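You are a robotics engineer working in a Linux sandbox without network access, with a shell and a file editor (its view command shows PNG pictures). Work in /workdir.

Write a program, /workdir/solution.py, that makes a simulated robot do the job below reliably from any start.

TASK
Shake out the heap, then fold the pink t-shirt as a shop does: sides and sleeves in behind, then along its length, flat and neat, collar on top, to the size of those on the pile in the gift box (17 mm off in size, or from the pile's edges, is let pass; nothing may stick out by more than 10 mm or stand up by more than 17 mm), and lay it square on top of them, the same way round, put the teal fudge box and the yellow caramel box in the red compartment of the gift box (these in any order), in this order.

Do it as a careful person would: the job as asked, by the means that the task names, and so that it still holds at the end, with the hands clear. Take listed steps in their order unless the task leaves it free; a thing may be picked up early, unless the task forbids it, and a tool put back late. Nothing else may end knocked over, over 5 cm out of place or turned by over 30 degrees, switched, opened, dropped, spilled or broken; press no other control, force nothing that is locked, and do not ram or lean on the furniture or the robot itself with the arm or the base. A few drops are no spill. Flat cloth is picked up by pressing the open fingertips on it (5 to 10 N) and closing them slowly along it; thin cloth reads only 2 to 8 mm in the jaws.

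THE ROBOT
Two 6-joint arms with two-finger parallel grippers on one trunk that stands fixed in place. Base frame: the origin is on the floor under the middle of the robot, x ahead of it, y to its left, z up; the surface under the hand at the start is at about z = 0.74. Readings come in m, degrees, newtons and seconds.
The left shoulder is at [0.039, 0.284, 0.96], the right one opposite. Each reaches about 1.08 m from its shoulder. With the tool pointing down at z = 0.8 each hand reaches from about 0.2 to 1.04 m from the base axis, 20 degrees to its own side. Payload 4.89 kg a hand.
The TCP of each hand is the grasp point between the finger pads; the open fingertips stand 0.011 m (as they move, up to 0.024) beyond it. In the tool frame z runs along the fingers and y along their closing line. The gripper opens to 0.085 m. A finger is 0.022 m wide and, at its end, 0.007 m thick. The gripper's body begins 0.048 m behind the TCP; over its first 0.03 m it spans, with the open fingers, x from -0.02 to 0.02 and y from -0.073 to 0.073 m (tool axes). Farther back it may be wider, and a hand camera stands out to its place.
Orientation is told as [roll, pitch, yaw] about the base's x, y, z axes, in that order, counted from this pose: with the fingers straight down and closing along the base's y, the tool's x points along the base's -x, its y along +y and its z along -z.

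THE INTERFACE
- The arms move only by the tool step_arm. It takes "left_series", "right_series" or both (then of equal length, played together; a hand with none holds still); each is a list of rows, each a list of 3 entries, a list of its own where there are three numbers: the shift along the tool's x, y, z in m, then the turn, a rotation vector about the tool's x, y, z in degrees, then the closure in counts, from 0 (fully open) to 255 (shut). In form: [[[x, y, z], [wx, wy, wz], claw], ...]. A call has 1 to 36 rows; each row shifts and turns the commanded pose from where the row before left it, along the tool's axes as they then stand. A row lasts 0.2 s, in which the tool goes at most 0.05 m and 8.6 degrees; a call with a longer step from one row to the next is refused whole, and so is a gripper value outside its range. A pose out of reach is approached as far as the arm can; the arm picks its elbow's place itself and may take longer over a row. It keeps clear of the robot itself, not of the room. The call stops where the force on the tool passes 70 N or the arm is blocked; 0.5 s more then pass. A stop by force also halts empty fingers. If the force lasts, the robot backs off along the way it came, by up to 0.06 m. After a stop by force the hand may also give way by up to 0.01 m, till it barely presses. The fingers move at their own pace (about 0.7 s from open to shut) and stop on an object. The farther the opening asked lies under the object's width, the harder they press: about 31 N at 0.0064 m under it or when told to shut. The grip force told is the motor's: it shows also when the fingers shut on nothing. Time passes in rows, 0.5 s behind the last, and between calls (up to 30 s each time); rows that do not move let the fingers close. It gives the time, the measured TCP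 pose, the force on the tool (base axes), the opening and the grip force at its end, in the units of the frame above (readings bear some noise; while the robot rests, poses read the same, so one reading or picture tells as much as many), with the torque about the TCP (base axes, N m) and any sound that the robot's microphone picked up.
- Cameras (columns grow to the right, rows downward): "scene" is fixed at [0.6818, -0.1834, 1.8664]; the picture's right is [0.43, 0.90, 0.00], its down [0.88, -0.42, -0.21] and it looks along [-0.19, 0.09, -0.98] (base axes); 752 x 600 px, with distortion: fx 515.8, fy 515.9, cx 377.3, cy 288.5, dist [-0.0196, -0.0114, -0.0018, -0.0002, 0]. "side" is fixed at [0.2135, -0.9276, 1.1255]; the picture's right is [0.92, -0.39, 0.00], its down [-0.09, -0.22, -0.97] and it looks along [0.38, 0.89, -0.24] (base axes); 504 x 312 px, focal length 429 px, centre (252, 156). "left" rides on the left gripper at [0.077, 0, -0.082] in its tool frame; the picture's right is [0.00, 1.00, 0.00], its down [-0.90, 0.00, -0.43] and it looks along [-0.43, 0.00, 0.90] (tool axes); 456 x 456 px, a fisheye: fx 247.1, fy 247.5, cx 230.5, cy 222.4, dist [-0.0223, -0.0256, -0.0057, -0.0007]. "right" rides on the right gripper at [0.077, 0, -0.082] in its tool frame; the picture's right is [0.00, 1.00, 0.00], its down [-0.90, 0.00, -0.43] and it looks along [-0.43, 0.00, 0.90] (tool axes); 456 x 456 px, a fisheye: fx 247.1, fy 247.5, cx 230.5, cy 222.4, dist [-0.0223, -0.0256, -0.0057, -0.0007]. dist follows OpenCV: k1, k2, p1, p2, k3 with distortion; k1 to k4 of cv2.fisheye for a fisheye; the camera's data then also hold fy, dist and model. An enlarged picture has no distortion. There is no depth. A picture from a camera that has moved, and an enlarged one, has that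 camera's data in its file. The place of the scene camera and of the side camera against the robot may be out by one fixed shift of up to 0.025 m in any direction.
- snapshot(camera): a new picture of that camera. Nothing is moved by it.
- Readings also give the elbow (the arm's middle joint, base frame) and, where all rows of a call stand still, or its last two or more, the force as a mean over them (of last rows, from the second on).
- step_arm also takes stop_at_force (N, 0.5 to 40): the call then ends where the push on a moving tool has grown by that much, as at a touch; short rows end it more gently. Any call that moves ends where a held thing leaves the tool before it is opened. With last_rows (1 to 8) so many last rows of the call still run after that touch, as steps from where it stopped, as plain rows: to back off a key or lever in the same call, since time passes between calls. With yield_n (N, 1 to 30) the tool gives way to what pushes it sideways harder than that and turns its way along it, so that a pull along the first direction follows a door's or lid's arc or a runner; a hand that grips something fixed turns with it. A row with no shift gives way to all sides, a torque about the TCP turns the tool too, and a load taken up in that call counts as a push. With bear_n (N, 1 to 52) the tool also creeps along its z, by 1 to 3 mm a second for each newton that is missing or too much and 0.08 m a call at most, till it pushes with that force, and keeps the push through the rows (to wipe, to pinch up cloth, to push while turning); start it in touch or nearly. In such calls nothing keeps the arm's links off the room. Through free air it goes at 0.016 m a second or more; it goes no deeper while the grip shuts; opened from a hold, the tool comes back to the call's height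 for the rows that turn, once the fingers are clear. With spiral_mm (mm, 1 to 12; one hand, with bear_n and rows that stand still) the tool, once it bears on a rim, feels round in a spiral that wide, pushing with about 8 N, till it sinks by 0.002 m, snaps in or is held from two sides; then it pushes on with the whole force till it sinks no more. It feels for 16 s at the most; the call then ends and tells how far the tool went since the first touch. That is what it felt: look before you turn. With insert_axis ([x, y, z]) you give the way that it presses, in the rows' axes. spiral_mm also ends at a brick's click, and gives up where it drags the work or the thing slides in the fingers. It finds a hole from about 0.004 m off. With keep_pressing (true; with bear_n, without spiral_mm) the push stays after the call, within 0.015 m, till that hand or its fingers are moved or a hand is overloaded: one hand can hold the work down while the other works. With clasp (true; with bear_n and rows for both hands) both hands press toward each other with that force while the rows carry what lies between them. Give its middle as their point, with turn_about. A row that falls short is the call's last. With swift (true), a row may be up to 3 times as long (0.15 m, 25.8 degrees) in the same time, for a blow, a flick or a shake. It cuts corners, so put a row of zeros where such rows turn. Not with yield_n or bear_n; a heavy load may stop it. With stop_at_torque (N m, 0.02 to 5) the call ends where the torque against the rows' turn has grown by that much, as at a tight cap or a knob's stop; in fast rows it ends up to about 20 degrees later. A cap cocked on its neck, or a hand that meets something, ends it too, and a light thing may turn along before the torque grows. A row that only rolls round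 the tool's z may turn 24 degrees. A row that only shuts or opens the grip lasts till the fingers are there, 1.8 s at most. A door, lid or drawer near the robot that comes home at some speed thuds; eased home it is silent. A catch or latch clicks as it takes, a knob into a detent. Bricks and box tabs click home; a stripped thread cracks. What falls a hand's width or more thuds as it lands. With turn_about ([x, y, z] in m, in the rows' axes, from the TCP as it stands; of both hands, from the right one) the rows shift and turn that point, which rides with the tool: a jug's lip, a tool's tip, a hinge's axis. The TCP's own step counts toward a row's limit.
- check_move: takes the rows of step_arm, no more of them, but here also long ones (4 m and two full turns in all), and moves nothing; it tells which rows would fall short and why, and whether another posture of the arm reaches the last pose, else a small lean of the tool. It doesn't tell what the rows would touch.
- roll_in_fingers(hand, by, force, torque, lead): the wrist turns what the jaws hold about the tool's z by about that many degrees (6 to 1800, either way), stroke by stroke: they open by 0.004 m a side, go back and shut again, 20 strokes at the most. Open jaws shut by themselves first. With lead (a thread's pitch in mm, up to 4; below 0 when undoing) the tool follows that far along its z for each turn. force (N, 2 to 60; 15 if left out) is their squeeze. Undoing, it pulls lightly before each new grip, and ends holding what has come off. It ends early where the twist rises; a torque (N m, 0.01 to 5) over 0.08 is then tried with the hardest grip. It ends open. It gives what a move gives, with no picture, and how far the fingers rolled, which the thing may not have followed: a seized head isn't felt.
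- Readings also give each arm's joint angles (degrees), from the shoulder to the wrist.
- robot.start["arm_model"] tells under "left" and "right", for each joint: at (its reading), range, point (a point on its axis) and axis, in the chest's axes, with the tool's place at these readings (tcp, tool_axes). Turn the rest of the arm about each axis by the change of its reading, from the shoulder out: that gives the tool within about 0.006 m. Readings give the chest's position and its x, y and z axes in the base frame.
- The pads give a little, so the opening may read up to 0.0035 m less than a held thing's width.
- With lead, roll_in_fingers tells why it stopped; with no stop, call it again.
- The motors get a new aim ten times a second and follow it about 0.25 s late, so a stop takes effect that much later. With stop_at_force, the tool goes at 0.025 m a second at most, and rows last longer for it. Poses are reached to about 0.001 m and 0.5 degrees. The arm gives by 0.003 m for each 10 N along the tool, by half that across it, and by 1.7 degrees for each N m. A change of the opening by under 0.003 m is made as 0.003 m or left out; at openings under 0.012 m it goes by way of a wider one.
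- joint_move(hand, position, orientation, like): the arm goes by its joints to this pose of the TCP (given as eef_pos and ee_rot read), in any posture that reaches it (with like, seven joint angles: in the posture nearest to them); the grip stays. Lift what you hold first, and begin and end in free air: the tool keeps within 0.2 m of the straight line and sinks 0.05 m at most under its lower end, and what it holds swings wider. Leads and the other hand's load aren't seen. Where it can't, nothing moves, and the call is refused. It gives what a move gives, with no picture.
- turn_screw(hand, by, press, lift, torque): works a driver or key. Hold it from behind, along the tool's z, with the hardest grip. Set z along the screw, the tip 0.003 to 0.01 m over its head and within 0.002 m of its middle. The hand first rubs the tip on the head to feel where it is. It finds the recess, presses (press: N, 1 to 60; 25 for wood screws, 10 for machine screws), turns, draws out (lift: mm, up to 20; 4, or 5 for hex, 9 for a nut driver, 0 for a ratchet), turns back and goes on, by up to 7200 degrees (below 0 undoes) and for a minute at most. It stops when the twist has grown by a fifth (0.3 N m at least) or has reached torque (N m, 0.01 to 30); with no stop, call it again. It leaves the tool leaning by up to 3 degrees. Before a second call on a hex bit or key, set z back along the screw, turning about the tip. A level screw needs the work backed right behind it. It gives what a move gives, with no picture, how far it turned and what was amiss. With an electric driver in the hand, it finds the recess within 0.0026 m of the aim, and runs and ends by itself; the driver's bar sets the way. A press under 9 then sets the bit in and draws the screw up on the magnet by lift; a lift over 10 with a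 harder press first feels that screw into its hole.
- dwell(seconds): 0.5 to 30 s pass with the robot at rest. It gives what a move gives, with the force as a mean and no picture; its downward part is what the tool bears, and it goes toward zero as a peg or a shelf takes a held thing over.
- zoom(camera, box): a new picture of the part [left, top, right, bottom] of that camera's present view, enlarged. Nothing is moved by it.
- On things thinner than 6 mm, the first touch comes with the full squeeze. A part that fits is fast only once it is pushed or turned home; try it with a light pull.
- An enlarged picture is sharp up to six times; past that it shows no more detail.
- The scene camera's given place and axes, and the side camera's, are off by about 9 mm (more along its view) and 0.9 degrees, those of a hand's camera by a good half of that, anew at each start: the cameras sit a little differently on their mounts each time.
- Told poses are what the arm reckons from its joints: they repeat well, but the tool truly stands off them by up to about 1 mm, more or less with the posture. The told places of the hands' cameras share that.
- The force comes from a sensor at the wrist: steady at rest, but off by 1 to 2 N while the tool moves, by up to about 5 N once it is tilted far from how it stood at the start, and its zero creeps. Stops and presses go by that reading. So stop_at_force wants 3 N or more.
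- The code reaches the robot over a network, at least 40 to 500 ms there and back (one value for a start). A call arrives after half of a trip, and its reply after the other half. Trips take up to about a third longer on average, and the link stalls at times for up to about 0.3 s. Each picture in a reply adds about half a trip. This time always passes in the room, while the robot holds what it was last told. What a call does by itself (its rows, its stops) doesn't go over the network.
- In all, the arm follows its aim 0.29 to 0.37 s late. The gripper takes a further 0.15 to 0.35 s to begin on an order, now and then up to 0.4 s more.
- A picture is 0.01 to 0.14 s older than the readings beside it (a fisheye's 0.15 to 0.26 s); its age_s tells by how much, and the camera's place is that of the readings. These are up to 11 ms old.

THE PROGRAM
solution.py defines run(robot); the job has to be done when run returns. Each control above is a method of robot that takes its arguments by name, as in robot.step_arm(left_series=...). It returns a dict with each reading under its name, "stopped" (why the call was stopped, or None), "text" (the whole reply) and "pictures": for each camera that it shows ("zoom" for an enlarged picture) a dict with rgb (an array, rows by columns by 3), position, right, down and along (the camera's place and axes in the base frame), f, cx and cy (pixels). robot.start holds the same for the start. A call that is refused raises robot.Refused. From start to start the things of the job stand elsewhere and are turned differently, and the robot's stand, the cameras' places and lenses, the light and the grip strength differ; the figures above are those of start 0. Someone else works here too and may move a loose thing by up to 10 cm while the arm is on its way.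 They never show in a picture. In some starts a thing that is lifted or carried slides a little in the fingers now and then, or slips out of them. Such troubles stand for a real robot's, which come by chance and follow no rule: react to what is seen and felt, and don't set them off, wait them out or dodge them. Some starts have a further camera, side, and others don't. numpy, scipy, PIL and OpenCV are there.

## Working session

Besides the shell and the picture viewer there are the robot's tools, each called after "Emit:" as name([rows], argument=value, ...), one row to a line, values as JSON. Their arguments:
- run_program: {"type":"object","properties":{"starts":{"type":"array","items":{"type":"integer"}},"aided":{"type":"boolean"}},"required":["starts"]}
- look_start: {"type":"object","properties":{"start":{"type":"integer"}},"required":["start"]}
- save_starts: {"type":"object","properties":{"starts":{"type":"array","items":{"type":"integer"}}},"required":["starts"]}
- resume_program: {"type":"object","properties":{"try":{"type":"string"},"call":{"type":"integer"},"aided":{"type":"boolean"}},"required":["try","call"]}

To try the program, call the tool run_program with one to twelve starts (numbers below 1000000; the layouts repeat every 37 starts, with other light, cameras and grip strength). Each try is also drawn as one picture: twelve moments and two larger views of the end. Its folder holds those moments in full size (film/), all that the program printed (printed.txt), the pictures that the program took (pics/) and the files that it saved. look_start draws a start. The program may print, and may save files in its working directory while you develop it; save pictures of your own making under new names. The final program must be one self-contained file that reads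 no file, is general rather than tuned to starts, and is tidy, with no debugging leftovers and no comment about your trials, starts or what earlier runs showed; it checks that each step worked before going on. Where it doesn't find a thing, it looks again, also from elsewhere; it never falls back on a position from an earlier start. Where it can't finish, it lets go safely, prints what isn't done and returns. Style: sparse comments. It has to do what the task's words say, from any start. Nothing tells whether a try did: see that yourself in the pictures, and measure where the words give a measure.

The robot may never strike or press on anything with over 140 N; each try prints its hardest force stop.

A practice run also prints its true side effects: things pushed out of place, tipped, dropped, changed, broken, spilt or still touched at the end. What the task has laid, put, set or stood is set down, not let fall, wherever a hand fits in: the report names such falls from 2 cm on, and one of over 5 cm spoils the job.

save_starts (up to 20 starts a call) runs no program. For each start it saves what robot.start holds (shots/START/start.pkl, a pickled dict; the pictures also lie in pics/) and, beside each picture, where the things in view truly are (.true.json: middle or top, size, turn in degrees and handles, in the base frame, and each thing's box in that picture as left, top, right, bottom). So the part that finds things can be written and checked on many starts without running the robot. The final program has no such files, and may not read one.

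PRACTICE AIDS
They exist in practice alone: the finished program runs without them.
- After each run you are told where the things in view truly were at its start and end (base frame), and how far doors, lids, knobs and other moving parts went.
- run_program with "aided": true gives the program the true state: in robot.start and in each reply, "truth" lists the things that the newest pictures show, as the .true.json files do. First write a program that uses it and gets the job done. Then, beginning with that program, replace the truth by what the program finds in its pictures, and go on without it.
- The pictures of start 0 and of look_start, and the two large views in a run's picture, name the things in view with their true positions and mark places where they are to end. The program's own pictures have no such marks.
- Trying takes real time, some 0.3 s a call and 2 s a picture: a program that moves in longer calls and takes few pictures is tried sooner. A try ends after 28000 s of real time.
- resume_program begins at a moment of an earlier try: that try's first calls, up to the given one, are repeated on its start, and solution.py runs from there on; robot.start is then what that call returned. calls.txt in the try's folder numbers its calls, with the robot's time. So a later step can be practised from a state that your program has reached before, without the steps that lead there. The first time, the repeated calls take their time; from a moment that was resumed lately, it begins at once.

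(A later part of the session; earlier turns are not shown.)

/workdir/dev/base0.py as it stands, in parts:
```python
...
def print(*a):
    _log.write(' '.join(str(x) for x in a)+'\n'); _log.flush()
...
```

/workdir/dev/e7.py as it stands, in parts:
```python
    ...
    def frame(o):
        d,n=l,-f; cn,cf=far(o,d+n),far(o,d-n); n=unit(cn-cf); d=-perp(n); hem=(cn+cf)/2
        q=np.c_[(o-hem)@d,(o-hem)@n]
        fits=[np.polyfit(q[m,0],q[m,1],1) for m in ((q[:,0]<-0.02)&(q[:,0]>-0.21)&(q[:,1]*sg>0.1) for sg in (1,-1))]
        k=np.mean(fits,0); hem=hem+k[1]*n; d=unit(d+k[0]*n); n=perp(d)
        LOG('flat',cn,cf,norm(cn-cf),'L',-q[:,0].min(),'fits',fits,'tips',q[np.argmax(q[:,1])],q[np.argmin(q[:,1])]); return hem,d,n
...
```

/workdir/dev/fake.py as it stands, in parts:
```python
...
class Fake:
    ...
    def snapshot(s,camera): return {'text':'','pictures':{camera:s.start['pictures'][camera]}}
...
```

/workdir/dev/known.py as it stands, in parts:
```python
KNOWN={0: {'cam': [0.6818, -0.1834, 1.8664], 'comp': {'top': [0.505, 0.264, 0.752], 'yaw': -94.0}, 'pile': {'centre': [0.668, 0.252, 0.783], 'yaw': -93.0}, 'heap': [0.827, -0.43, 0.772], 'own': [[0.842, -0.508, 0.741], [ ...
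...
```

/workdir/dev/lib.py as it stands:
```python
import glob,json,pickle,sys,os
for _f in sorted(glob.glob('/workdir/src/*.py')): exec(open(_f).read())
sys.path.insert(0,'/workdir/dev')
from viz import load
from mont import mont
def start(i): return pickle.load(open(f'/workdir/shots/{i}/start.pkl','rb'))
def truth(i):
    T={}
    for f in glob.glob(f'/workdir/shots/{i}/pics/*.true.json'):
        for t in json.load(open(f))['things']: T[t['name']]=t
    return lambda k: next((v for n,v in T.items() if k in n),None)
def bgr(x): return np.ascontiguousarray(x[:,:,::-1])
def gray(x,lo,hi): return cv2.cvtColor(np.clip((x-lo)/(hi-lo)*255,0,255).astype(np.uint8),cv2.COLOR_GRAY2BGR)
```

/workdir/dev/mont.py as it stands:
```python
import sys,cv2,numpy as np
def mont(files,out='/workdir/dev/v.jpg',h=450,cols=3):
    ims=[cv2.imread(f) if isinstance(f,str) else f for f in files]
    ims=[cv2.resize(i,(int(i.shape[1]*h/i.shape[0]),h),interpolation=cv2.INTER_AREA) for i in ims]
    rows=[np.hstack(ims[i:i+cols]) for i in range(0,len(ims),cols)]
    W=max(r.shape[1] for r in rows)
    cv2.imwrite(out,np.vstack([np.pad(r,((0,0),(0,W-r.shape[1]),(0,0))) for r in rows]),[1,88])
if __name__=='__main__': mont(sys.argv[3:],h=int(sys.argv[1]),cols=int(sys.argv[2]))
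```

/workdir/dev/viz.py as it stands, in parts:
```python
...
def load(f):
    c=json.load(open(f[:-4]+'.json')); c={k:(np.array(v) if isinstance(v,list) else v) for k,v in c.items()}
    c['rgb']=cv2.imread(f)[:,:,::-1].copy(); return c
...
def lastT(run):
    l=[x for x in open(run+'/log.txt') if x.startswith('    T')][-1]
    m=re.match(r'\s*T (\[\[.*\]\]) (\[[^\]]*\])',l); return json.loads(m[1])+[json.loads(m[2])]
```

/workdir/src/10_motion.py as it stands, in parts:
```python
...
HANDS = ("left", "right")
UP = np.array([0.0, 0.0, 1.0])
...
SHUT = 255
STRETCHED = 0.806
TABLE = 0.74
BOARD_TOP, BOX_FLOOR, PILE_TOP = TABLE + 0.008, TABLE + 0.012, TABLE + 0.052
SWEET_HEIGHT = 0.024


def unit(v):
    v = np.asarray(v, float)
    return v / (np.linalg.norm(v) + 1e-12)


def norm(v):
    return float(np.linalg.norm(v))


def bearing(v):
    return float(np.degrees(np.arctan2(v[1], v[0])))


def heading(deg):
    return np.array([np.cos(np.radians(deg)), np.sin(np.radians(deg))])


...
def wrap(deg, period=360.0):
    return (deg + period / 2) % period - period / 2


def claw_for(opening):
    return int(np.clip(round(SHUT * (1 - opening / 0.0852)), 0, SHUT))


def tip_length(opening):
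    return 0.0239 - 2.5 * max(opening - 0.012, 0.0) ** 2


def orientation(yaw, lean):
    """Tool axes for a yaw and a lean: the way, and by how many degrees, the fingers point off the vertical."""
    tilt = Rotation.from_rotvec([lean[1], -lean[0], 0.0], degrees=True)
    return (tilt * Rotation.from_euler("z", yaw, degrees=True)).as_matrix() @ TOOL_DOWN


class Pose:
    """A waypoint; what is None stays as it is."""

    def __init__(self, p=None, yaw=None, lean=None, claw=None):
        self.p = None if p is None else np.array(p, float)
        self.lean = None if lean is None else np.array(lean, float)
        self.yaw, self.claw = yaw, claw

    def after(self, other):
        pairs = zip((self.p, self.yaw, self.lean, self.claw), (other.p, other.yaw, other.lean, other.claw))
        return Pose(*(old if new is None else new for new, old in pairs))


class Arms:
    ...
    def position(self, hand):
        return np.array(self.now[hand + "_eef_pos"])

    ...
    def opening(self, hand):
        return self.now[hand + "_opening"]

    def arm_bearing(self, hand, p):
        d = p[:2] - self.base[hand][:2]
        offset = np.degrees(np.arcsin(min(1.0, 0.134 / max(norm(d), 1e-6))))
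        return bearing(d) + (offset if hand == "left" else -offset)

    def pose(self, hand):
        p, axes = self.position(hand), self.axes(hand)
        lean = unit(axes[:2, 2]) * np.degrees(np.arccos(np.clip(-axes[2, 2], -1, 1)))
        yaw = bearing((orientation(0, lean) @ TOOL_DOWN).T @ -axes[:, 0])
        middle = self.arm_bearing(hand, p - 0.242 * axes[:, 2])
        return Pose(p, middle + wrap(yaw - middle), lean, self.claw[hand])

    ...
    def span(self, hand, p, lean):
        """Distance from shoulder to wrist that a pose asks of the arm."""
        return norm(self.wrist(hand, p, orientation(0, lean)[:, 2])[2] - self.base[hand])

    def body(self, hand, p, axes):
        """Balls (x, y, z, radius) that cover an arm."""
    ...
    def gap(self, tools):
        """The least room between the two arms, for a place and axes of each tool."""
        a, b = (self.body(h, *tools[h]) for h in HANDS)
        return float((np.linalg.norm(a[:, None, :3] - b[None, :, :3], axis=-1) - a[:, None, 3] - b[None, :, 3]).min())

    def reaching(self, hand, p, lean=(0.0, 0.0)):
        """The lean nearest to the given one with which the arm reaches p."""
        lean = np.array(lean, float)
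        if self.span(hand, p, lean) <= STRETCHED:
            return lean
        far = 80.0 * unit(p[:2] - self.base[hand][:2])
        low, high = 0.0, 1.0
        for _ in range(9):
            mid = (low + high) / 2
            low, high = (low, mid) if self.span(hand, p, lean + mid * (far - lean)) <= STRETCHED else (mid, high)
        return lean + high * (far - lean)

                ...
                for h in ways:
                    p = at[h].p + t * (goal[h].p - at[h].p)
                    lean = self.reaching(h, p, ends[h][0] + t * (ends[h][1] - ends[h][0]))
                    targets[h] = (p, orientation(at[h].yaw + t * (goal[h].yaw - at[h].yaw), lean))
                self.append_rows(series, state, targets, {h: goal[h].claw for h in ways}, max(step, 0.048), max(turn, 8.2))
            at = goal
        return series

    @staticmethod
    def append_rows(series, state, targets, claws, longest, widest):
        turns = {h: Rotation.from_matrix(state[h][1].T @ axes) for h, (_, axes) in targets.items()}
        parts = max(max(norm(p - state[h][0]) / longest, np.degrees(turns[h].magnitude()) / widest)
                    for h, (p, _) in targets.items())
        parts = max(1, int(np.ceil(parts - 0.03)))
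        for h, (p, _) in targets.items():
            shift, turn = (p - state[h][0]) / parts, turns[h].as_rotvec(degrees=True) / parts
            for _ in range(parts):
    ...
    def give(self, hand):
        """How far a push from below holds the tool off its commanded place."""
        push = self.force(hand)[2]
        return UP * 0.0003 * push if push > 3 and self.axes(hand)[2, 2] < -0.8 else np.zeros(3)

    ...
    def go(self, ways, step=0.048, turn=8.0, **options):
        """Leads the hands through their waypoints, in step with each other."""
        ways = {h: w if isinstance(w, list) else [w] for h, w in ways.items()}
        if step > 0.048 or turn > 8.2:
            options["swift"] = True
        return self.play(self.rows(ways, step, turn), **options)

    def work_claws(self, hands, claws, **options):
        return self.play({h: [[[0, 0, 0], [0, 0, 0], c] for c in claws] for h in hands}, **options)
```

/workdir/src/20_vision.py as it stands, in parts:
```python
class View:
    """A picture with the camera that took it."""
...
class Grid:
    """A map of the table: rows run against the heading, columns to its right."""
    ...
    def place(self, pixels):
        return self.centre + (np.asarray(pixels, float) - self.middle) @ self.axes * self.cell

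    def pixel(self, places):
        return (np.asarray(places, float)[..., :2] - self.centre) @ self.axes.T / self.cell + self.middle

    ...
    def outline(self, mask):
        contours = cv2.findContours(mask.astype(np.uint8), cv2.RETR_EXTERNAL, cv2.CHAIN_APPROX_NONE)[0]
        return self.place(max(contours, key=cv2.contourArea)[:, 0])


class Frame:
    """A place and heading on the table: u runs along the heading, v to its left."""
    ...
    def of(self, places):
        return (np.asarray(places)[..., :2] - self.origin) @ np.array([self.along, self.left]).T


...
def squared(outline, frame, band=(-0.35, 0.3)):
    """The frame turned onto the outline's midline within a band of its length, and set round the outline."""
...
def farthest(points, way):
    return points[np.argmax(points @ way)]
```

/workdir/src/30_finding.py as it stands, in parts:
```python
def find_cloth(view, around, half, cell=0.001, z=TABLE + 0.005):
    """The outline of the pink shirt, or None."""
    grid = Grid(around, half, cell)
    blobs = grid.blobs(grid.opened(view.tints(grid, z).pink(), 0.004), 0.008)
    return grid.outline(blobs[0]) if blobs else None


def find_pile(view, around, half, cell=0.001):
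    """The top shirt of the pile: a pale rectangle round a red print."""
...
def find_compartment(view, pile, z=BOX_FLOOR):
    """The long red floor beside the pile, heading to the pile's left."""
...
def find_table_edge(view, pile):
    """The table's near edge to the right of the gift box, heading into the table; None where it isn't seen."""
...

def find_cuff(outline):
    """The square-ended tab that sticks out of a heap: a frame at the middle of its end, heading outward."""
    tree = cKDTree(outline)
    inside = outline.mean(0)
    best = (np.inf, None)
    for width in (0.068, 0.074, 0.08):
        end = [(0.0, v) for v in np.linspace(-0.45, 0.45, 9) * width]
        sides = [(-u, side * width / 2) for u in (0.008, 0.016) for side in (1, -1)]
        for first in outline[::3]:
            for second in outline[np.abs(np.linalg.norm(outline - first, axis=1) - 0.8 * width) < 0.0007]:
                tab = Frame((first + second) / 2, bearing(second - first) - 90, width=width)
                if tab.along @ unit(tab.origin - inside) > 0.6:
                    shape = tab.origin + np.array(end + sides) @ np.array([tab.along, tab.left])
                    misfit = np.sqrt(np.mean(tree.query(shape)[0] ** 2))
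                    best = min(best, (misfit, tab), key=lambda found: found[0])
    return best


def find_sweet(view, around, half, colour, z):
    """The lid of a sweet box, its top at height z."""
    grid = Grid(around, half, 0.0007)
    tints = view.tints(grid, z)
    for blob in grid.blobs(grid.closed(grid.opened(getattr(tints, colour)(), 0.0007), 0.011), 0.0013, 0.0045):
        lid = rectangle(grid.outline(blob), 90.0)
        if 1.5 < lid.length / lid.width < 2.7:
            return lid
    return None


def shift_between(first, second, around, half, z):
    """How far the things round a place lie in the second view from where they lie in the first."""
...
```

```bash
cd /workdir && python3 - <<'E'
s=open('src/10_motion.py').read()
a=s.index('    def reaching(self'); b=s.index('    @staticmethod')
s=s[:a]+'''    def cramped(self, hand, p, lean):
        """Whether the wrist would come too near the arm's own foot."""
        wrist = p - 0.242 * orientation(0, lean)[:, 2]
        return norm(wrist[:2] - self.base[hand][:2]) < np.interp(p[2], [0.8, 0.9, 1.1], [0.29, 0.24, 0.21])

    def fits(self, hand, p, lean):
        return self.span(hand, p, lean) <= STRETCHED and not self.cramped(hand, p, lean)

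    def reaching(self, hand, p, lean=(0.0, 0.0)):
        """The lean nearest to the given one with which the arm reaches p."""
        lean = np.array(lean, float)
        if self.fits(hand, p, lean):
            return lean
        outward = unit(p[:2] - self.base[hand][:2])
        most = (-45.0 if self.cramped(hand, p, lean) else 80.0) * outward
        low, high = 0.0, 1.0
        for _ in range(9):
            mid = (low + high) / 2
            low, high = (low, mid) if self.fits(hand, p, lean + mid * (most - lean)) else (mid, high)
        return lean + high * (most - lean)

    def tips_at(self, hand, place, z, yaw, lean=(0.0, 0.0), opening=0.004):
        """The pose that brings the fingertips to height z over a place, leaning more where the reach asks for it."""
        for _ in range(2):
            lean = self.reaching(hand, fingertips_at(place, z, yaw, lean, opening), lean)
        return Pose(fingertips_at(place, z, yaw, lean, opening), yaw, lean)

    def tips(self, hand):
        return self.position(hand) + tip_length(self.opening(hand)) * self.axes(hand)[:, 2]

    def yaw_for(self, hand, place, yaw, period=360.0):
        """The equivalent yaw nearest to the middle of the wrist's range."""
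        middle = self.arm_bearing(hand, np.asarray(place))
        return middle + wrap(yaw - middle, period)

    def path(self, ways, step, turn):
        """Yields the tools' places and axes, and the claws, from row to row."""
        at = {h: self.pose(h) for h in ways}
        for i in range(max(len(w) for w in ways.values())):
            goal = {h: w[i].after(at[h]) if i < len(w) else at[h] for h, w in ways.items()}
            ends = {h: [self.reaching(h, q.p, q.lean) for q in (at[h], goal[h])] for h in ways}
            count = max(max(norm(goal[h].p - at[h].p) / step,
                            np.hypot(goal[h].yaw - at[h].yaw, norm(ends[h][1] - ends[h][0])) / turn) for h in ways)
            count = max(1, int(np.ceil(count - 1e-6)))
            for k in range(1, count + 1):
                t, tools = k / count, {}
                for h in ways:
                    p = at[h].p + t * (goal[h].p - at[h].p)
                    lean = self.reaching(h, p, ends[h][0] + t * (ends[h][1] - ends[h][0]))
                    tools[h] = (p, orientation(at[h].yaw + t * (goal[h].yaw - at[h].yaw), lean))
                yield tools, {h: goal[h].claw for h in ways}
            at = goal

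    def room(self, ways):
        """The least gap between the arms along the ways."""
        still = {h: (self.position(h), self.axes(h)) for h in HANDS}
        return min(self.gap({**still, **tools}) for tools, _ in self.path(ways, 0.05, 15.0))

    def rows(self, ways, step, turn):
        state = {h: (self.position(h) - self.give(h), self.axes(h)) for h in ways}
        series = {h: [] for h in ways}
        for tools, claws in self.path(ways, step, turn):
            self.append_rows(series, state, tools, claws, max(step, 0.048), max(turn, 8.2))
        return series

'''+s[b:]
s=s.replace('''class Pose:''','''def fingertips_at(place, z, yaw, lean, opening=0.004):
    """Where the TCP is when the fingertips stand over a place with their lowest corner at height z."""
    axes = orientation(yaw, lean)
    corner = 0.011 * abs(axes[2, 0]) + (opening / 2 + 0.005) * abs(axes[2, 1])
    return np.append(place[:2], z + corner) - tip_length(opening) * axes[:, 2]


class Pose:''')
s=s.replace("SWEET_HEIGHT = 0.024\n","SWEET_HEIGHT = 0.024\nCLEAR = TABLE + 0.17\n")
s+='''
    def travel(self, goals, settle=0):
        """Takes empty hands to their goals, above all that stands on the table and clear of each other."""
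        ways = {}
        for h, goal in goals.items():
            here = self.pose(h)
            goal = goal.after(here)
            floor = CLEAR if norm(goal.p[:2] - here.p[:2]) > 0.08 else 0.0
            over = np.append(goal.p[:2], max(goal.p[2], floor))
            ways[h] = [Pose(np.append(here.p[:2], max(here.p[2], floor))), Pose(over, goal.yaw, goal.lean, goal.claw), goal]
        plans = [ways]
        if len(ways) == 2:
            for first, second in (HANDS, HANDS[::-1]):
                plans.append({first: ways[first], second: [ways[second][0], Pose(), *ways[second][1:]]})
            plans.append({h: [w[0], self.parked(h), *w[1:]] for h, w in ways.items()})
        plan = next((plan for plan in plans if self.room(plan) > 0.005), None) or max(plans, key=self.room)
        longest = max(len(w) for w in plan.values())
        plan = {h: w + [Pose()] * (longest + settle - len(w)) for h, w in plan.items()}
        return self.go(plan, step=0.11, turn=20.0)

    def parked(self, hand):
        side = 1 if hand == "left" else -1
        return Pose([0.45, side * 0.5, 1.08], side * 20.0, (0, 0))
'''
open('src/10_motion.py','w').write(s)
E
cat > /tmp/t10.py <<'E'
exec(open('/workdir/dev/lib.py').read()); exec(open('/workdir/dev/known.py').read())
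def cuffs(outline):
    tree = cKDTree(outline)
    inside = outline.mean(0)
    found=[]
    for width in (0.068, 0.074, 0.08):
        end = [(0.0, v) for v in np.linspace(-0.42, 0.42, 11) * width]
        sides = [(-u, side * width / 2) for side in (1, -1) for u in (0.008, 0.014, 0.02, 0.028, 0.036)]
        for first in outline[::3]:
            for second in outline[np.abs(np.linalg.norm(outline - first, axis=1) - 0.8 * width) < 0.0007]:
                tab = Frame((first + second) / 2, bearing(second - first) - 90, width=width)
                if tab.along @ unit(tab.origin - inside) > 0.6:
                    d=tree.query(tab.origin + np.array(end + sides) @ np.array([tab.along, tab.left]))[0]
                    found.append((tab,d))
    return found
res=[]
for i in range(20):
    V=pickle.load(open(f'/workdir/views/{i}.pkl','rb')); K=KNOWN[i]
    cA,cB=np.array(K['own'][2][:2]),np.array(K['own'][3][:2]); ab=bearing(cA-cB); F=Frame(cA,ab-158.3+180)
    for k in ('wide_right','a_right','b_right','c_right'):
        o=find_cloth(View(V[k]),K['heap'],0.2,z=0.742); c=cuffs(o)
        good=np.array([norm(F.of(t.origin)-[0.018,0.021])<0.02 and abs(wrap(t.yaw-F.yaw))<15 for t,d in c])
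        res.append((i,k,good,np.array([d for t,d in c])*1000))
pickle.dump(res,open('/tmp/cuffs.pkl','wb'))
E
python3 /tmp/t10.py; cat > /tmp/t11.py <<'E'
import pickle,numpy as np
res=pickle.load(open('/tmp/cuffs.pkl','rb'))
rms=lambda x:np.sqrt((x**2).mean(1))
S={'old':lambda d:rms(np.c_[d[:,:11],d[:,11:13],d[:,16:18]]),
 'end2':lambda d:2*rms(d[:,:11])+rms(np.c_[d[:,11:13],d[:,16:18]]),
 'end2long':lambda d:2*rms(d[:,:11])+0.5*rms(np.c_[d[:,11:13],d[:,16:18]])+0.5*np.minimum(rms(d[:,11:16]),rms(d[:,16:])),
 'end1long':lambda d:rms(d[:,:11])+0.5*rms(np.c_[d[:,11:13],d[:,16:18]])+0.5*np.minimum(rms(d[:,11:16]),rms(d[:,16:])),
 'cw':lambda d:2*rms(d[:,:11])+0.5*rms(d[:,11:13])+0.5*rms(d[:,16:]),
}
for n,f in S.items():
    print(n)
    for k in ('wide_right','a_right','b_right','c_right'):
        r=[(f(d)[g].min() if g.any() else 99,f(d)[~g].min()) for i,kk,g,d in res if kk==k]
        r=np.array(r); print(' ',k,(r[:,0]<r[:,1]).sum(),np.percentile(r[:,0],[10,50,90]).round(1),np.percentile(r[:,1],[0,10,50]).round(1),[i for i in range(20) if r[i,0]>=r[i,1]])
E
python3 /tmp/t11.py
```

```text
old
  wide_right 17 [1.5 1.9 2.4] [1.8 2.1 2.4] [8, 15, 17]
  a_right 6 [1.9 2.3 2.8] [1.9 2.  2.1] [0, 1, 3, 4, 6, 7, 8, 9, 11, 12, 13, 17, 18, 19]
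  b_right 12 [1.7 2.1 2.5] [2.  2.1 2.3] [1, 3, 4, 7, 11, 12, 13, 17]
  c_right 9 [1.9 2.5 3. ] [2.3 2.3 2.3] [1, 3, 4, 6, 7, 9, 11, 12, 13, 15, 18]
end2
  wide_right 18 [4.5 5.4 7. ] [5.2 6.2 7.3] [15, 17]
  a_right 3 [5.7 7.  8.2] [5.4 5.7 5.9] [0, 1, 2, 3, 4, 5, 6, 7, 8, 9, 10, 11, 12, 13, 17, 18, 19]
  b_right 9 [5.1 6.3 7.6] [5.8 6.  6.5] [1, 3, 4, 6, 7, 9, 11, 12, 13, 17, 19]
  c_right 9 [5.7 7.1 8.6] [6.4 6.4 6.7] [1, 3, 4, 6, 7, 9, 11, 12, 13, 15, 18]
end2long
  wide_right 16 [4.2 5.3 6.8] [5.8 5.9 6.3] [4, 6, 8, 17]
  a_right 13 [4.9 6.5 7.3] [6.3 6.5 6.8] [1, 4, 6, 11, 12, 13, 17]
  b_right 15 [4.7 5.8 7.1] [5.5 5.9 6.4] [1, 3, 4, 13, 17]
  c_right 12 [5.3 6.4 7.9] [6.1 6.3 6.6] [1, 3, 6, 7, 9, 12, 13, 15]
end1long
  wide_right 20 [2.6 3.4 4.3] [4.2 5.2 5.5] []
  a_right 20 [3.2 4.7 5.4] [5.  5.4 5.7] []
  b_right 19 [3.2 4.  5. ] [4.8 5.2 5.7] [13]
  c_right 17 [3.6 4.6 5.8] [4.5 5.5 5.8] [1, 13, 15]
cw
  wide_right 19 [4.4 5.5 6.9] [6.2 7.6 8.6] [15]
  a_right 19 [5.4 6.4 7.6] [7.3 7.5 8. ] [13]
  b_right 20 [4.9 6.  7.7] [7.8 8.2 8.7] []
  c_right 19 [5.4 7.  8.4] [7.9 8.6 9. ] [15]
```

```bash
cd /workdir && python3 - <<'E'
s=open('src/30_finding.py').read()
a=s.index('def find_cuff'); b=s.index('def find_sweet')
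s=s[:a]+'''def find_cuff(outline):
    """The square-ended tab that sticks out of a heap.

    Gives the misfit, and a frame that heads outward from the tab's end, near its longer side: the sleeve's top.
    """
    tree, inside = cKDTree(outline), outline.mean(0)
    best = (np.inf, None)
    for width in (0.068, 0.074, 0.08):
        end = [(0.0, v) for v in np.linspace(-0.42, 0.42, 11) * width]
        sides = [(-u, side * width / 2) for side in (1, -1) for u in (0.008, 0.014, 0.02, 0.028, 0.036)]
        for first in outline[::3]:
            for second in outline[np.abs(np.linalg.norm(outline - first, axis=1) - 0.8 * width) < 0.0007]:
                tab = Frame((first + second) / 2, bearing(second - first) - 90)
                if tab.along @ unit(tab.origin - inside) > 0.6:
                    off = tree.query(tab.origin + np.array(end + sides) @ np.array([tab.along, tab.left]))[0]
                    left, right = rms(off[11:16]), rms(off[16:])
                    misfit = rms(off[:11]) + (rms(off[[11, 12, 16, 17]]) + min(left, right)) / 2
                    if misfit < best[0]:
                        best = (misfit, Frame(tab.at(0, np.sign(right - left) * (width / 2 - 0.016)), tab.yaw))
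    return best


'''+s[b:]
open('src/30_finding.py','w').write(s)
s=open('src/10_motion.py').read()
s=s.replace('''def bearing(v):''','''def rms(v):
    return float(np.sqrt(np.mean(np.square(v))))


def bearing(v):''')
open('src/10_motion.py','w').write(s)
E
cat > /tmp/t8.py <<'E'
exec(open('/workdir/dev/lib.py').read()); exec(open('/workdir/dev/known.py').read())
f3=lambda x: np.round(np.array(x)*1000).astype(int).tolist()
for i in range(20):
    V=pickle.load(open(f'/workdir/views/{i}.pkl','rb')); K=KNOWN[i]; T=truth(i); out=[i]
    cA,cB=np.array(K['own'][2][:2]),np.array(K['own'][3][:2]); ab=bearing(cA-cB); F=Frame(cA,ab-158.3+180)
    t=time.time()
    for k in ('wide_right','a_right','b_right','c_right'):
        o=find_cloth(View(V[k]),K['heap'],0.2,z=0.742); m,tab=find_cuff(o)
        out.append((round(m*1000,1),f3(F.of(tab.origin)),round(wrap(tab.yaw-F.yaw))))
    print(*[str(x).replace("'",'').replace(' ','').replace('np.float64','') for x in out],round(time.time()-t,1))
E
python3 /tmp/t8.py
```

```text
0 (3.7,[15,-3],-3) (4.6,[12,6],-3) (3.2,[18,-1],-3) (4.2,[14,-2],-5) 0.9
1 (3.2,[21,-3],-6) (5.5,[23,1],-4) (5.0,[17,-3],-4) (5.4,[-214,93],120) 0.7
2 (2.2,[12,7],-2) (4.2,[23,1],-3) (3.4,[8,0],-4) (3.7,[15,6],-5) 0.7
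3 (4.6,[13,6],-3) (4.8,[27,-2],-5) (4.7,[11,-2],-6) (5.3,[21,3],-5) 0.8
4 (4.4,[8,1],-1) (4.9,[21,3],-4) (4.4,[13,-4],-5) (4.5,[16,1],-5) 0.7
5 (3.6,[17,-8],-3) (3.2,[10,-6],-5) (3.9,[19,5],-5) (3.5,[21,-5],-6) 0.8
6 (4.2,[16,-12],-4) (4.7,[19,1],-4) (4.3,[17,-2],-4) (5.5,[18,-4],-5) 0.8
7 (2.5,[18,-6],-7) (4.7,[14,-1],-4) (3.7,[22,-1],-3) (5.0,[21,-5],-6) 0.8
8 (4.2,[5,-10],-1) (4.8,[15,5],-4) (4.3,[22,-7],-5) (3.9,[17,-9],-7) 0.8
9 (2.9,[14,-10],-8) (4.5,[16,3],-4) (3.9,[19,-6],-4) (5.4,[14,-6],-6) 0.8
10 (3.1,[12,3],-3) (4.0,[16,0],-3) (3.5,[15,1],-4) (3.6,[16,0],-6) 0.8
11 (2.8,[19,-6],-5) (5.0,[14,1],-3) (4.1,[22,-1],-4) (4.6,[19,-6],-6) 0.8
12 (3.3,[17,-7],-1) (5.1,[16,1],-4) (4.3,[22,-1],-4) (5.3,[21,-6],-5) 0.9
13 (3.6,[20,-5],-3) (5.6,[31,-3],-6) (5.8,[-217,88],120) (5.7,[-223,94],123) 0.8
14 (3.5,[15,2],-1) (4.1,[18,-2],-3) (4.0,[16,0],-5) (4.6,[22,0],-6) 0.8
15 (4.2,[23,40],-13) (2.8,[42,42],-13) (2.9,[20,-11],-10) (4.5,[-215,74],-165) 0.8
16 (2.7,[18,-1],-5) (2.6,[12,-2],-4) (3.1,[19,5],-4) (3.1,[20,-1],-6) 0.8
17 (4.2,[18,-9],-2) (5.4,[27,2],-4) (5.0,[19,-6],-6) (4.6,[26,-6],-7) 0.8
18 (3.2,[14,-5],-3) (4.7,[20,4],-4) (4.3,[18,-2],-5) (5.0,[18,0],-6) 0.9
19 (2.8,[21,-3],-4) (4.5,[16,-3],-3) (4.0,[20,2],-4) (4.1,[23,-3],-5) 0.9
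```

```bash
cd /workdir && ls runs/011_start1/pics | head -8; cat > /tmp/t12.py <<'E'
exec(open('/workdir/dev/lib.py').read()); exec(open('/workdir/dev/known.py').read())
import re
ims=[]
for i in (1,5,7,9,11,19):
    r=f'/workdir/runs/011_start{i}'
    f=sorted(glob.glob(r+'/pics/*zoom*.png'))[0]; c=load(f); v=View(c)
    L=[l for l in open(r+'/log.txt')]
    k=next(j for j,l in enumerate(L) if "'camera': 'scene'" in l)
    T=[l for l in L[:k+3] if l.startswith('    T')][-1]; m=re.match(r'\s*T (\[\[.*\]\]) (\[[^\]]*\])',T); P=json.loads(m[1])+[json.loads(m[2])]
    K=KNOWN[i]; a=K['comp']['yaw']+90; bc=np.array(K['comp']['top'][:2])+0.104*heading(a); F=Frame(bc,a)
    g=Grid(F.at(0.05,-0.45),(0.22,0.33),0.001,a); im=bgr(v.plan(g,0.745))
    for j,p in enumerate(P): cv2.circle(im,tuple(int(x) for x in g.pixel(p)),3,(255,0,0),1); cv2.putText(im,str(j),tuple(int(x) for x in g.pixel(p)),0,0.6,(255,0,0),1)
    ims.append(im)
mont(ims,h=440,cols=3)
E
python3 /tmp/t12.py
```

```text
000_left.json
000_left.png
000_right.json
000_right.png
000_scene.json
000_scene.png
000_side.json
000_side.png
```

View /workdir/dev/v.jpg

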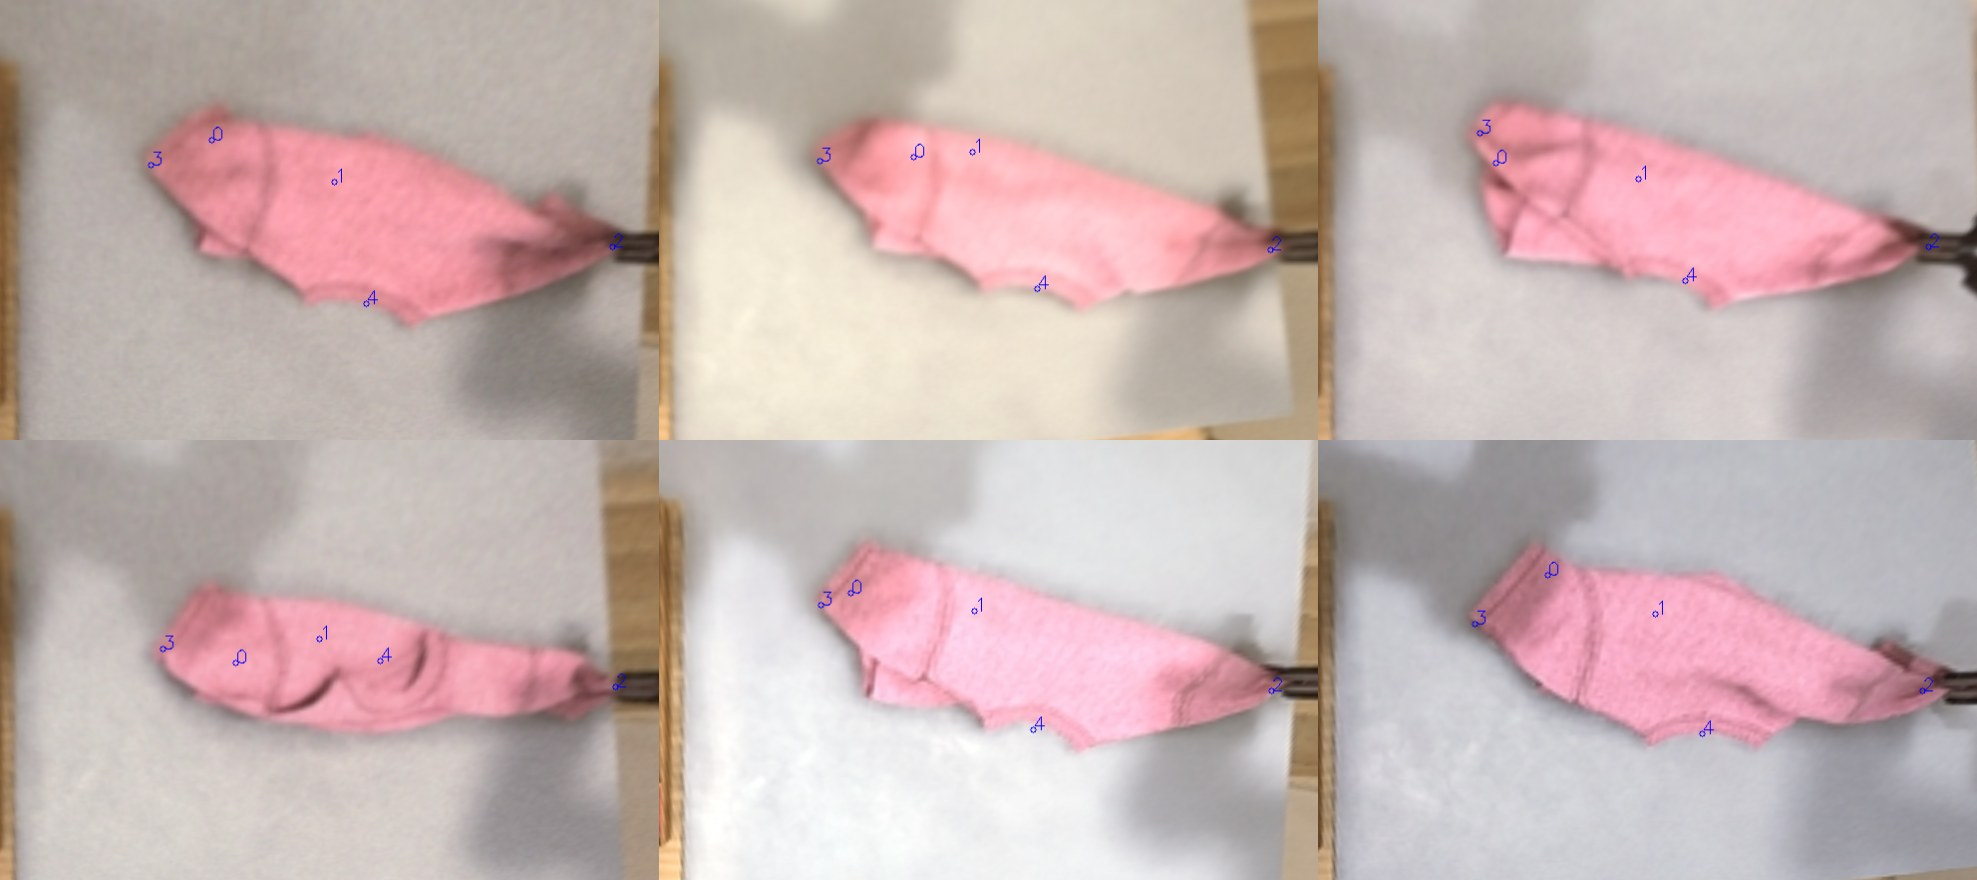

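```bash
cd /workdir && cat >> src/30_finding.py <<'E'


def hem_corners(outline, frame):
    """The far corners of a spread shirt, left and right."""
    return [farthest(outline, frame.along + side * frame.left) for side in (1, -1)]


def flat_shirt(outline, frame):
    """A frame at the middle of a spread shirt's hem, heading away from its collar, with the size of its body."""
    left, right = hem_corners(outline, frame)
    shirt = Frame((left + right) / 2, bearing(left - right) - 90)
    u, v = shirt.of(outline).T
    seams = [(u < -0.03) & (u > -0.19) & (side * v > 0.1) for side in (1, -1)]
    if min(seam.sum() for seam in seams) < 30:
        return None
    fits = [np.polyfit(u[seam], v[seam], 1) for seam in seams]
    slope, offset = np.mean(fits, 0)
    width = np.polyval(fits[0] - fits[1], -0.1)
    shirt = Frame(shirt.at(0, offset), shirt.yaw + np.degrees(np.arctan(slope)))
    u, v = shirt.of(outline).T
    hem = np.median(u[(np.abs(v) < 0.1) & (u > -0.1)])
    return Frame(shirt.at(hem), shirt.yaw, hem - u.min(), width)
E
cat > src/40_job.py <<'E'


class Setback(Exception):
    """A step didn't work."""


class Eyes:
    """The hand cameras, with how far each sits off its told place."""

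    def __init__(self, arms):
        self.arms = arms
        self.offset = {h: np.zeros(3) for h in HANDS}

    def view(self, hand):
        view = View(self.arms.robot.snapshot(camera=hand)["pictures"][hand])
        view.position += self.arms.axes(hand) @ self.offset[hand]
        return view

    def over(self, hand, place, height, yaw):
        """The pose that holds a camera at a height above a place, or as near to it as the arm gets upright."""
        base = self.arms.base[hand][:2]
        tool = np.asarray(place[:2]) + 0.077 * heading(yaw)
        tool = base + unit(tool - base) * np.clip(norm(tool - base), 0.3, 0.84)
        return Pose(np.append(tool, TABLE + height - 0.082), self.arms.yaw_for(hand, tool, yaw), (0, 0), 0)

    def look(self, hand, place, height, yaw, others=None):
        self.arms.travel({hand: self.over(hand, place, height, yaw), **(others or {})}, settle=1)
        return self.view(hand)

    def true_up(self, places, heights):
        """Sees the same things from one spot with each hand turned both ways: half their shift is the camera's error."""
        arms, views = self.arms, {h: [] for h in places}
        spots = {h: arms.base[h][:2] + unit(p[:2] - arms.base[h][:2]) * np.clip(norm(p[:2] - arms.base[h][:2]), 0.42, 0.8)
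                 for h, p in places.items()}
        for turn in (-90, 90):
            arms.travel({h: self.over(h, spot, heights[h], arms.arm_bearing(h, spot) + turn) for h, spot in spots.items()}, 1)
            for h in places:
                views[h].append(self.view(h))
        for h, (first, second) in views.items():
            shift = shift_between(first, second, places[h], 0.17, places[h][2])
            if shift is not None and norm(shift) < 0.04:
                half = np.append(shift / 2, 0.0)
                self.offset[h] -= arms.axes(h).T @ half
                first.position += half
                second.position -= half
        return views


class Job:
    def __init__(self, robot):
        self.arms = Arms(robot)
        self.eyes = Eyes(self.arms)
        self.pile = self.compartment = self.bench = self.heap = None

    def survey(self):
        arms, eyes = self.arms, self.eyes
        arms.travel({"left": Pose([0.58, 0.24, 1.16], 0, (0, 0), 0), "right": Pose([0.62, -0.33, 1.16], 0, (0, 0), 0)}, 1)
        left, right = (eyes.view(h) for h in HANDS)
        pile = find_pile(left, (0.7, 0.1), (0.55, 0.7), 0.003)
        heap = find_cloth(right, (0.7, -0.1), (0.55, 0.7), 0.003).mean(0)
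        floor = find_compartment(left, pile)
        pile = Frame(pile.origin, floor.yaw - 90, pile.length, pile.width)
        edge = find_table_edge(right, pile) or Frame(pile.at(-0.3), pile.yaw)
        self.bench = Frame(edge.at(0, edge.of(floor.origin)[1] - 0.41), edge.yaw)
        views = eyes.true_up({"left": np.append(pile.at(-0.03), PILE_TOP), "right": np.append(heap, TABLE + 0.01)},
                             {"left": 0.42, "right": 0.38})
        self.pile, self.compartment = pile, floor
        self.heap = heap
        return views["right"]

    def measure_pile(self):
        view = self.eyes.look("left", self.pile.at(-0.05), 0.42, self.pile.yaw, {"right": self.arms.parked("right")})
        pile = find_pile(view, self.pile.origin, 0.3)
        floor = find_compartment(view, pile)
        self.compartment = floor
        self.pile = Frame(pile.at(0.003), floor.yaw - 90, pile.length + 0.007, pile.width + 0.007)

    def holding(self, hands):
        return all(self.arms.opening(h) > 0.0008 for h in hands)

    def pinch(self, grips, opening=0.04, force=7.0, z=TABLE + 0.003, high=0.08):
        """Presses the open fingertips on the cloth and shuts them; a grip is a place, a yaw and a lean."""
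        arms = self.arms

        def above(height):
            return {h: arms.tips_at(h, place, z + height, yaw, lean, opening).after(Pose(claw=claw_for(opening)))
                    for h, (place, yaw, lean) in grips.items()}

        arms.travel(above(high))
        arms.go(in_step([above(0.03), above(0.008), above(0.0)]))
        arms.work_claws(grips, [SHUT], bear_n=force)
        if not self.holding(grips):
            raise Setback("the fingers closed on nothing")

    def carry(self, stages, **options):
        hands = [h for h in stages[0] if self.arms.claw[h] == SHUT]
        self.arms.go(in_step(stages), **options)
        if not self.holding(hands):
            raise Setback("the shirt slipped")

    def let_go(self, hands, opening=0.04, wipe=None):
        """Opens the fingers and draws them off; with wipe, they first brush the pinched edge down that way."""
        arms, ways = self.arms, {}
        arms.work_claws(hands, [claw_for(opening)])
        for h in hands:
            p = arms.position(h) + (0 if wipe is None else np.append(wipe, 0.0))
            back = p - 0.03 * arms.axes(h)[:, 2]
            ways[h] = [Pose(p), Pose(back), Pose(back + 0.045 * UP)]
        arms.go(ways)

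    def at(self, u, v, height):
        return np.append(self.bench.at(u, v), TABLE + height)

    def take_cuff(self, views):
        arms, eyes = self.arms, self.eyes
        cuff = min((find_cuff(find_cloth(view, self.heap, 0.25, z=TABLE + 0.002)) for view in views), key=lambda f: f[0])[1]
        for _ in range(3):
            view = eyes.look("right", cuff.at(-0.02), 0.3, cuff.yaw, {"left": arms.parked("left")})
            seen, cuff = cuff, find_cuff(find_cloth(view, cuff.origin, 0.3, z=TABLE + 0.002))[1]
            if norm(seen.origin - cuff.origin) < 0.015:
                break
        self.pinch({"right": (cuff.at(-0.024), arms.yaw_for("right", cuff.origin, cuff.yaw), (0, 0))}, high=0.14)

    def shake_by_one_cuff(self):
        arms, yaw = self.arms, self.bench.yaw
        u = np.clip(0.62 - self.bench.origin @ self.bench.along, 0.2, 0.33)
        top = self.at(u, 0.03, 0.62)
        way = [Pose(arms.position("right") + 0.2 * UP), Pose(top, yaw - 90, (0, 0))]
        way += [Pose(top - 0.1 * UP), Pose(top)] * 3 + [Pose(), Pose()]
        self.carry([{"right": pose} for pose in way], step=0.101, turn=14.0)
        self.carry([{"right": Pose(self.at(*place))} for place in
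                    ((u, 0.16, 0.6), (u - 0.01, 0.13, 0.48), (u - 0.06, -0.25, 0.08), (u - 0.06, -0.31, 0.05))])
        view = self.eyes.look("left", self.bench.at(u - 0.07, 0.14), 0.4, yaw)
        outline = find_cloth(view, self.bench.at(u - 0.03, 0.0), 0.4, z=TABLE + 0.01)
        held = arms.position("right")[:2]
        tip = outline[np.argmax(np.linalg.norm(outline - held, axis=1))]
        inward = bearing(held - tip) - 25
        self.pinch({"left": (tip + 0.004 * heading(inward), arms.yaw_for("left", tip, inward), (0, 0))})

    def spread(self, u, height, half):
        return {h: Pose(self.at(u, side * half, height), self.bench.yaw - 90, (0, 0)) for h, side in zip(HANDS, (1, -1))}

    def shake_by_both_cuffs(self):
        arms = self.arms
        end = max(-0.04, 0.27 - self.bench.origin @ self.bench.along)
        u = end + 0.25
        self.carry([{h: Pose(arms.position(h) + 0.15 * UP) for h in HANDS}, self.spread(u, 0.47, 0.205)], step=0.06)
        self.carry([self.spread(u, 0.47, 0.27)], stop_at_force=3)
        half = norm(arms.position("left") - arms.position("right")) / 2 - 0.006
        self.carry([self.spread(u, height, half) for height in (0.39, 0.49, 0.39, 0.49, 0.49)], step=0.11)
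        self.carry([self.spread(end + du, height, half) for du, height in self.laying])
        self.let_go(HANDS)
        return end

    laying = ((0.43, 0.45), (0.41, 0.38), (0.07, 0.06), (0.0, 0.03))

    def see_shirt(self, u, z=TABLE + 0.005):
        aside = Pose(self.at(0.2, 0.42, 0.3), self.bench.yaw, (0, 0))
        view = self.eyes.look("right", self.bench.at(u - 0.045), 0.5, self.bench.yaw, {"left": aside})
        return find_cloth(view, self.bench.at(u), 0.4, z=z)

    def draw_hem(self, outline, u):
        """Drags the shirt by the corners of its hem till that lies at u, square to the table."""
        corners = hem_corners(outline, self.bench)
        hem = Frame(np.mean(corners, 0), bearing(corners[0] - corners[1]) - 90)
        half = norm(corners[0] - corners[1]) / 2 - 0.018
        self.pinch({h: (hem.at(-0.015, side * half), hem.yaw - 90, (0, 0)) for h, side in zip(HANDS, (1, -1))})

        def holding(frame, du, height):
            return {h: self.arms.tips_at(h, frame.at(du, side * (half + 0.001)), TABLE + height, frame.yaw - 90)
                    for h, side in zip(HANDS, (1, -1))}

        self.carry([holding(hem, -0.008, 0.03), holding(self.bench, u - 0.035, 0.035), holding(self.bench, u - 0.025, 0.008)])
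        self.let_go(HANDS, wipe=self.hem_wipe * self.bench.along)

    hem_wipe = 0.03

    def smooth(self, neck):
        outline = self.see_shirt(neck + 0.15)
        self.draw_hem(outline, neck + 0.525)
        for _ in range(3):
            outline = self.see_shirt(neck + 0.3)
            shirt = flat_shirt(outline, self.bench)
            hem = self.bench.of(shirt.origin)[0]
            missing = 1.36 * shirt.width - shirt.length
            if missing < 0.015:
                break
            self.draw_hem(outline, hem + 2 * missing + 0.01)
        return shirt, outline

    def fold_grips(self, arcs, yaw):
        """For two hands' arcs, the least turned and leaned grips with which the arms reach and keep apart."""
        arms, choices = self.arms, {}
        for h, arc in arcs.items():
            choices[h] = []
            for turn in (0, 15, -15, 30, -30):
                for way in (yaw + turn, yaw + turn + 180):
                    way = arms.yaw_for(h, arc[0], way)
                    for tilt in (0, 12, -12, 24, -24, 36, -36, 50):
                        lean = tilt * heading(way)
                        places = [fingertips_at(p, p[2], way, lean) for p in arc[::4]]
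                        off = abs(way - arms.arm_bearing(h, arc[0]))
                        if off < 150 and all(arms.fits(h, p, lean) for p in places):
                            bodies = [arms.body(h, p, orientation(way, lean)) for p in places]
                            choices[h].append((turn ** 2 + tilt ** 2 + off, way, lean, bodies))
        pairs = sorted(((a, b) for a in choices["left"] for b in choices["right"]), key=lambda ab: ab[0][0] + ab[1][0])
        for pair in pairs:
            if all(apart(a, b) > 0.02 for a, b in zip(pair[0][3], pair[1][3])):
                return {h: choice[1:3] for h, choice in zip(HANDS, pair)}
        raise Setback("the arms can't both get at the shirt")

    fold_wipe, fold_opening, fold_in = 0.025, 0.04, 0.014

    def fold_side(self, shirt, outline, side, line):
        """Lays a side and its sleeve over the back, about the line that runs that far from the middle."""
        out = side * shirt.left
        corner = farthest(outline, shirt.along + out) - 0.022 * shirt.along - self.fold_in * out
        cuff = farthest(outline, out) - 0.02 * out
        hem_hand, cuff_hand = HANDS[::side]
        arcs = {}
        for h, place, steep, land in ((hem_hand, corner, 1.0, 0.008), (cuff_hand, cuff, 0.8, 0.01 if side > 0 else 0.02)):
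            reach = (place - shirt.origin) @ out - line
            t = np.linspace(0, 1, 9)[:, None]
            radius = reach - self.fold_opening / 2 * np.minimum(1, 3 * t)
            arcs[h] = np.c_[place + (radius * np.cos(np.pi * t) - reach) * out,
                            TABLE + steep * radius * np.sin(np.pi * t) + 0.004 + (land - 0.004) * t]
        grips = self.fold_grips(arcs, shirt.yaw)
        self.pinch({h: (arcs[h][0, :2], *grips[h]) for h in HANDS}, self.fold_opening)
        self.carry([{h: self.arms.tips_at(h, arcs[h][k], arcs[h][k, 2], *grips[h]) for h in HANDS} for k in range(1, 9)], step=0.04)
        self.let_go(HANDS, 0.035, -self.fold_wipe * out)

    def fold_sides(self, shirt, outline):
        middle = self.bench.of(shirt.at(-0.21))[0]
        width = self.pile.width - 0.004
        self.fold_side(shirt, outline, 1, width / 2 - 0.003)
        outline = self.see_shirt(middle)
        u, v = shirt.of(outline).T
        edge = np.median(v[(v > 0.03) & (u < -0.05) & (u > -0.35)])
        self.fold_side(shirt, outline, -1, width - edge - 0.003)
        outline = self.see_shirt(middle, TABLE + 0.008)
        return squared(outline, shirt), outline

    def pair(self, frame, u, z, half, forward=0.0):
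        """Both hands side by side, leaning apart, their fingertips either side of a frame's middle line."""
        return {h: self.arms.tips_at(h, frame.at(u, side * half), z, frame.yaw - 90 * side,
                                     forward * frame.along - 15 * side * frame.left) for h, side in zip(HANDS, (1, -1))}

    def pinch_end(self, strip, outline, end, half, inset, opening, force):
        """Takes an end of a strip in both hands; gives the frame between them."""
        u, v = strip.of(outline).T
        places = [strip.at(end * ((end * u)[np.abs(v - side * half) < 0.008].max() - inset), side * half) for side in (1, -1)]
        places = [strip.at(strip.of(np.mean(places, 0))[0], side * half) for side in (1, -1)]
        self.pinch({h: (place, strip.yaw - 90 * side, -15 * side * strip.left) for h, place, side in zip(HANDS, places, (1, -1))},
                   opening, force, TABLE + 0.006)
        return Frame(np.mean(places, 0), strip.yaw)

    def lay_on_pile(self, strip, outline):
        """Lets the lower half down on the pile, and lays the collar's half back over it."""
        pile, half, opening = self.pile, 0.072, 0.04
        grip = self.pinch_end(strip, outline, -1, half, 0.016, opening, 10.0)
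        hanging = grip.of(strip.at(strip.length / 2))[0] - opening / 2
        half += 0.001
        high = PILE_TOP + hanging
        hem = strip.length - 1.5 * pile.length - 0.015
        self.carry([self.pair(grip, 0.03, TABLE + 0.07, half), self.pair(grip, 0.2, TABLE + 0.33, half),
                    self.pair(grip, 0.22, high + 0.04, half)])
        self.carry([self.pair(pile, hem, high + 0.04, half)] + [self.pair(pile, hem, high + 0.02, half)] * 4, step=0.035)
        turn = -pile.length / 2 - 0.02
        self.carry([self.pair(pile, hem - 0.01, high, half), self.pair(pile, hem - 0.05, high - 0.025, half),
                    self.pair(pile, turn, high - (hem - turn) + 0.025, half)], step=0.03)
        end = pile.length / 2 - 0.035
        self.carry([self.pair(pile, u, PILE_TOP + z, half) for u, z in ((-0.06, 0.17), (0.02, 0.115), (end - 0.01, 0.05), (end, 0.025))], step=0.03)
        self.let_go(HANDS, 0.035, 0.04 * pile.along)


def in_step(stages):
    return {h: [stage[h] for stage in stages] for h in stages[0]}
E
python3 - <<'E'
s=open('/workdir/src/10_motion.py').read()
s=s.replace('''        a, b = (self.body(h, *tools[h]) for h in HANDS)
        return float((np.linalg.norm(a[:, None, :3] - b[None, :, :3], axis=-1) - a[:, None, 3] - b[None, :, 3]).min())
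''','''        return apart(*(self.body(h, *tools[h]) for h in HANDS))
''')
s=s.replace('''class Pose:''','''def apart(a, b):
    """The least room between two sets of balls."""
    return float((np.linalg.norm(a[:, None, :3] - b[None, :, :3], axis=-1) - a[:, None, 3] - b[None, :, 3]).min())


class Pose:''')
open('/workdir/src/10_motion.py','w').write(s)
E
```

```text
(no output)
```

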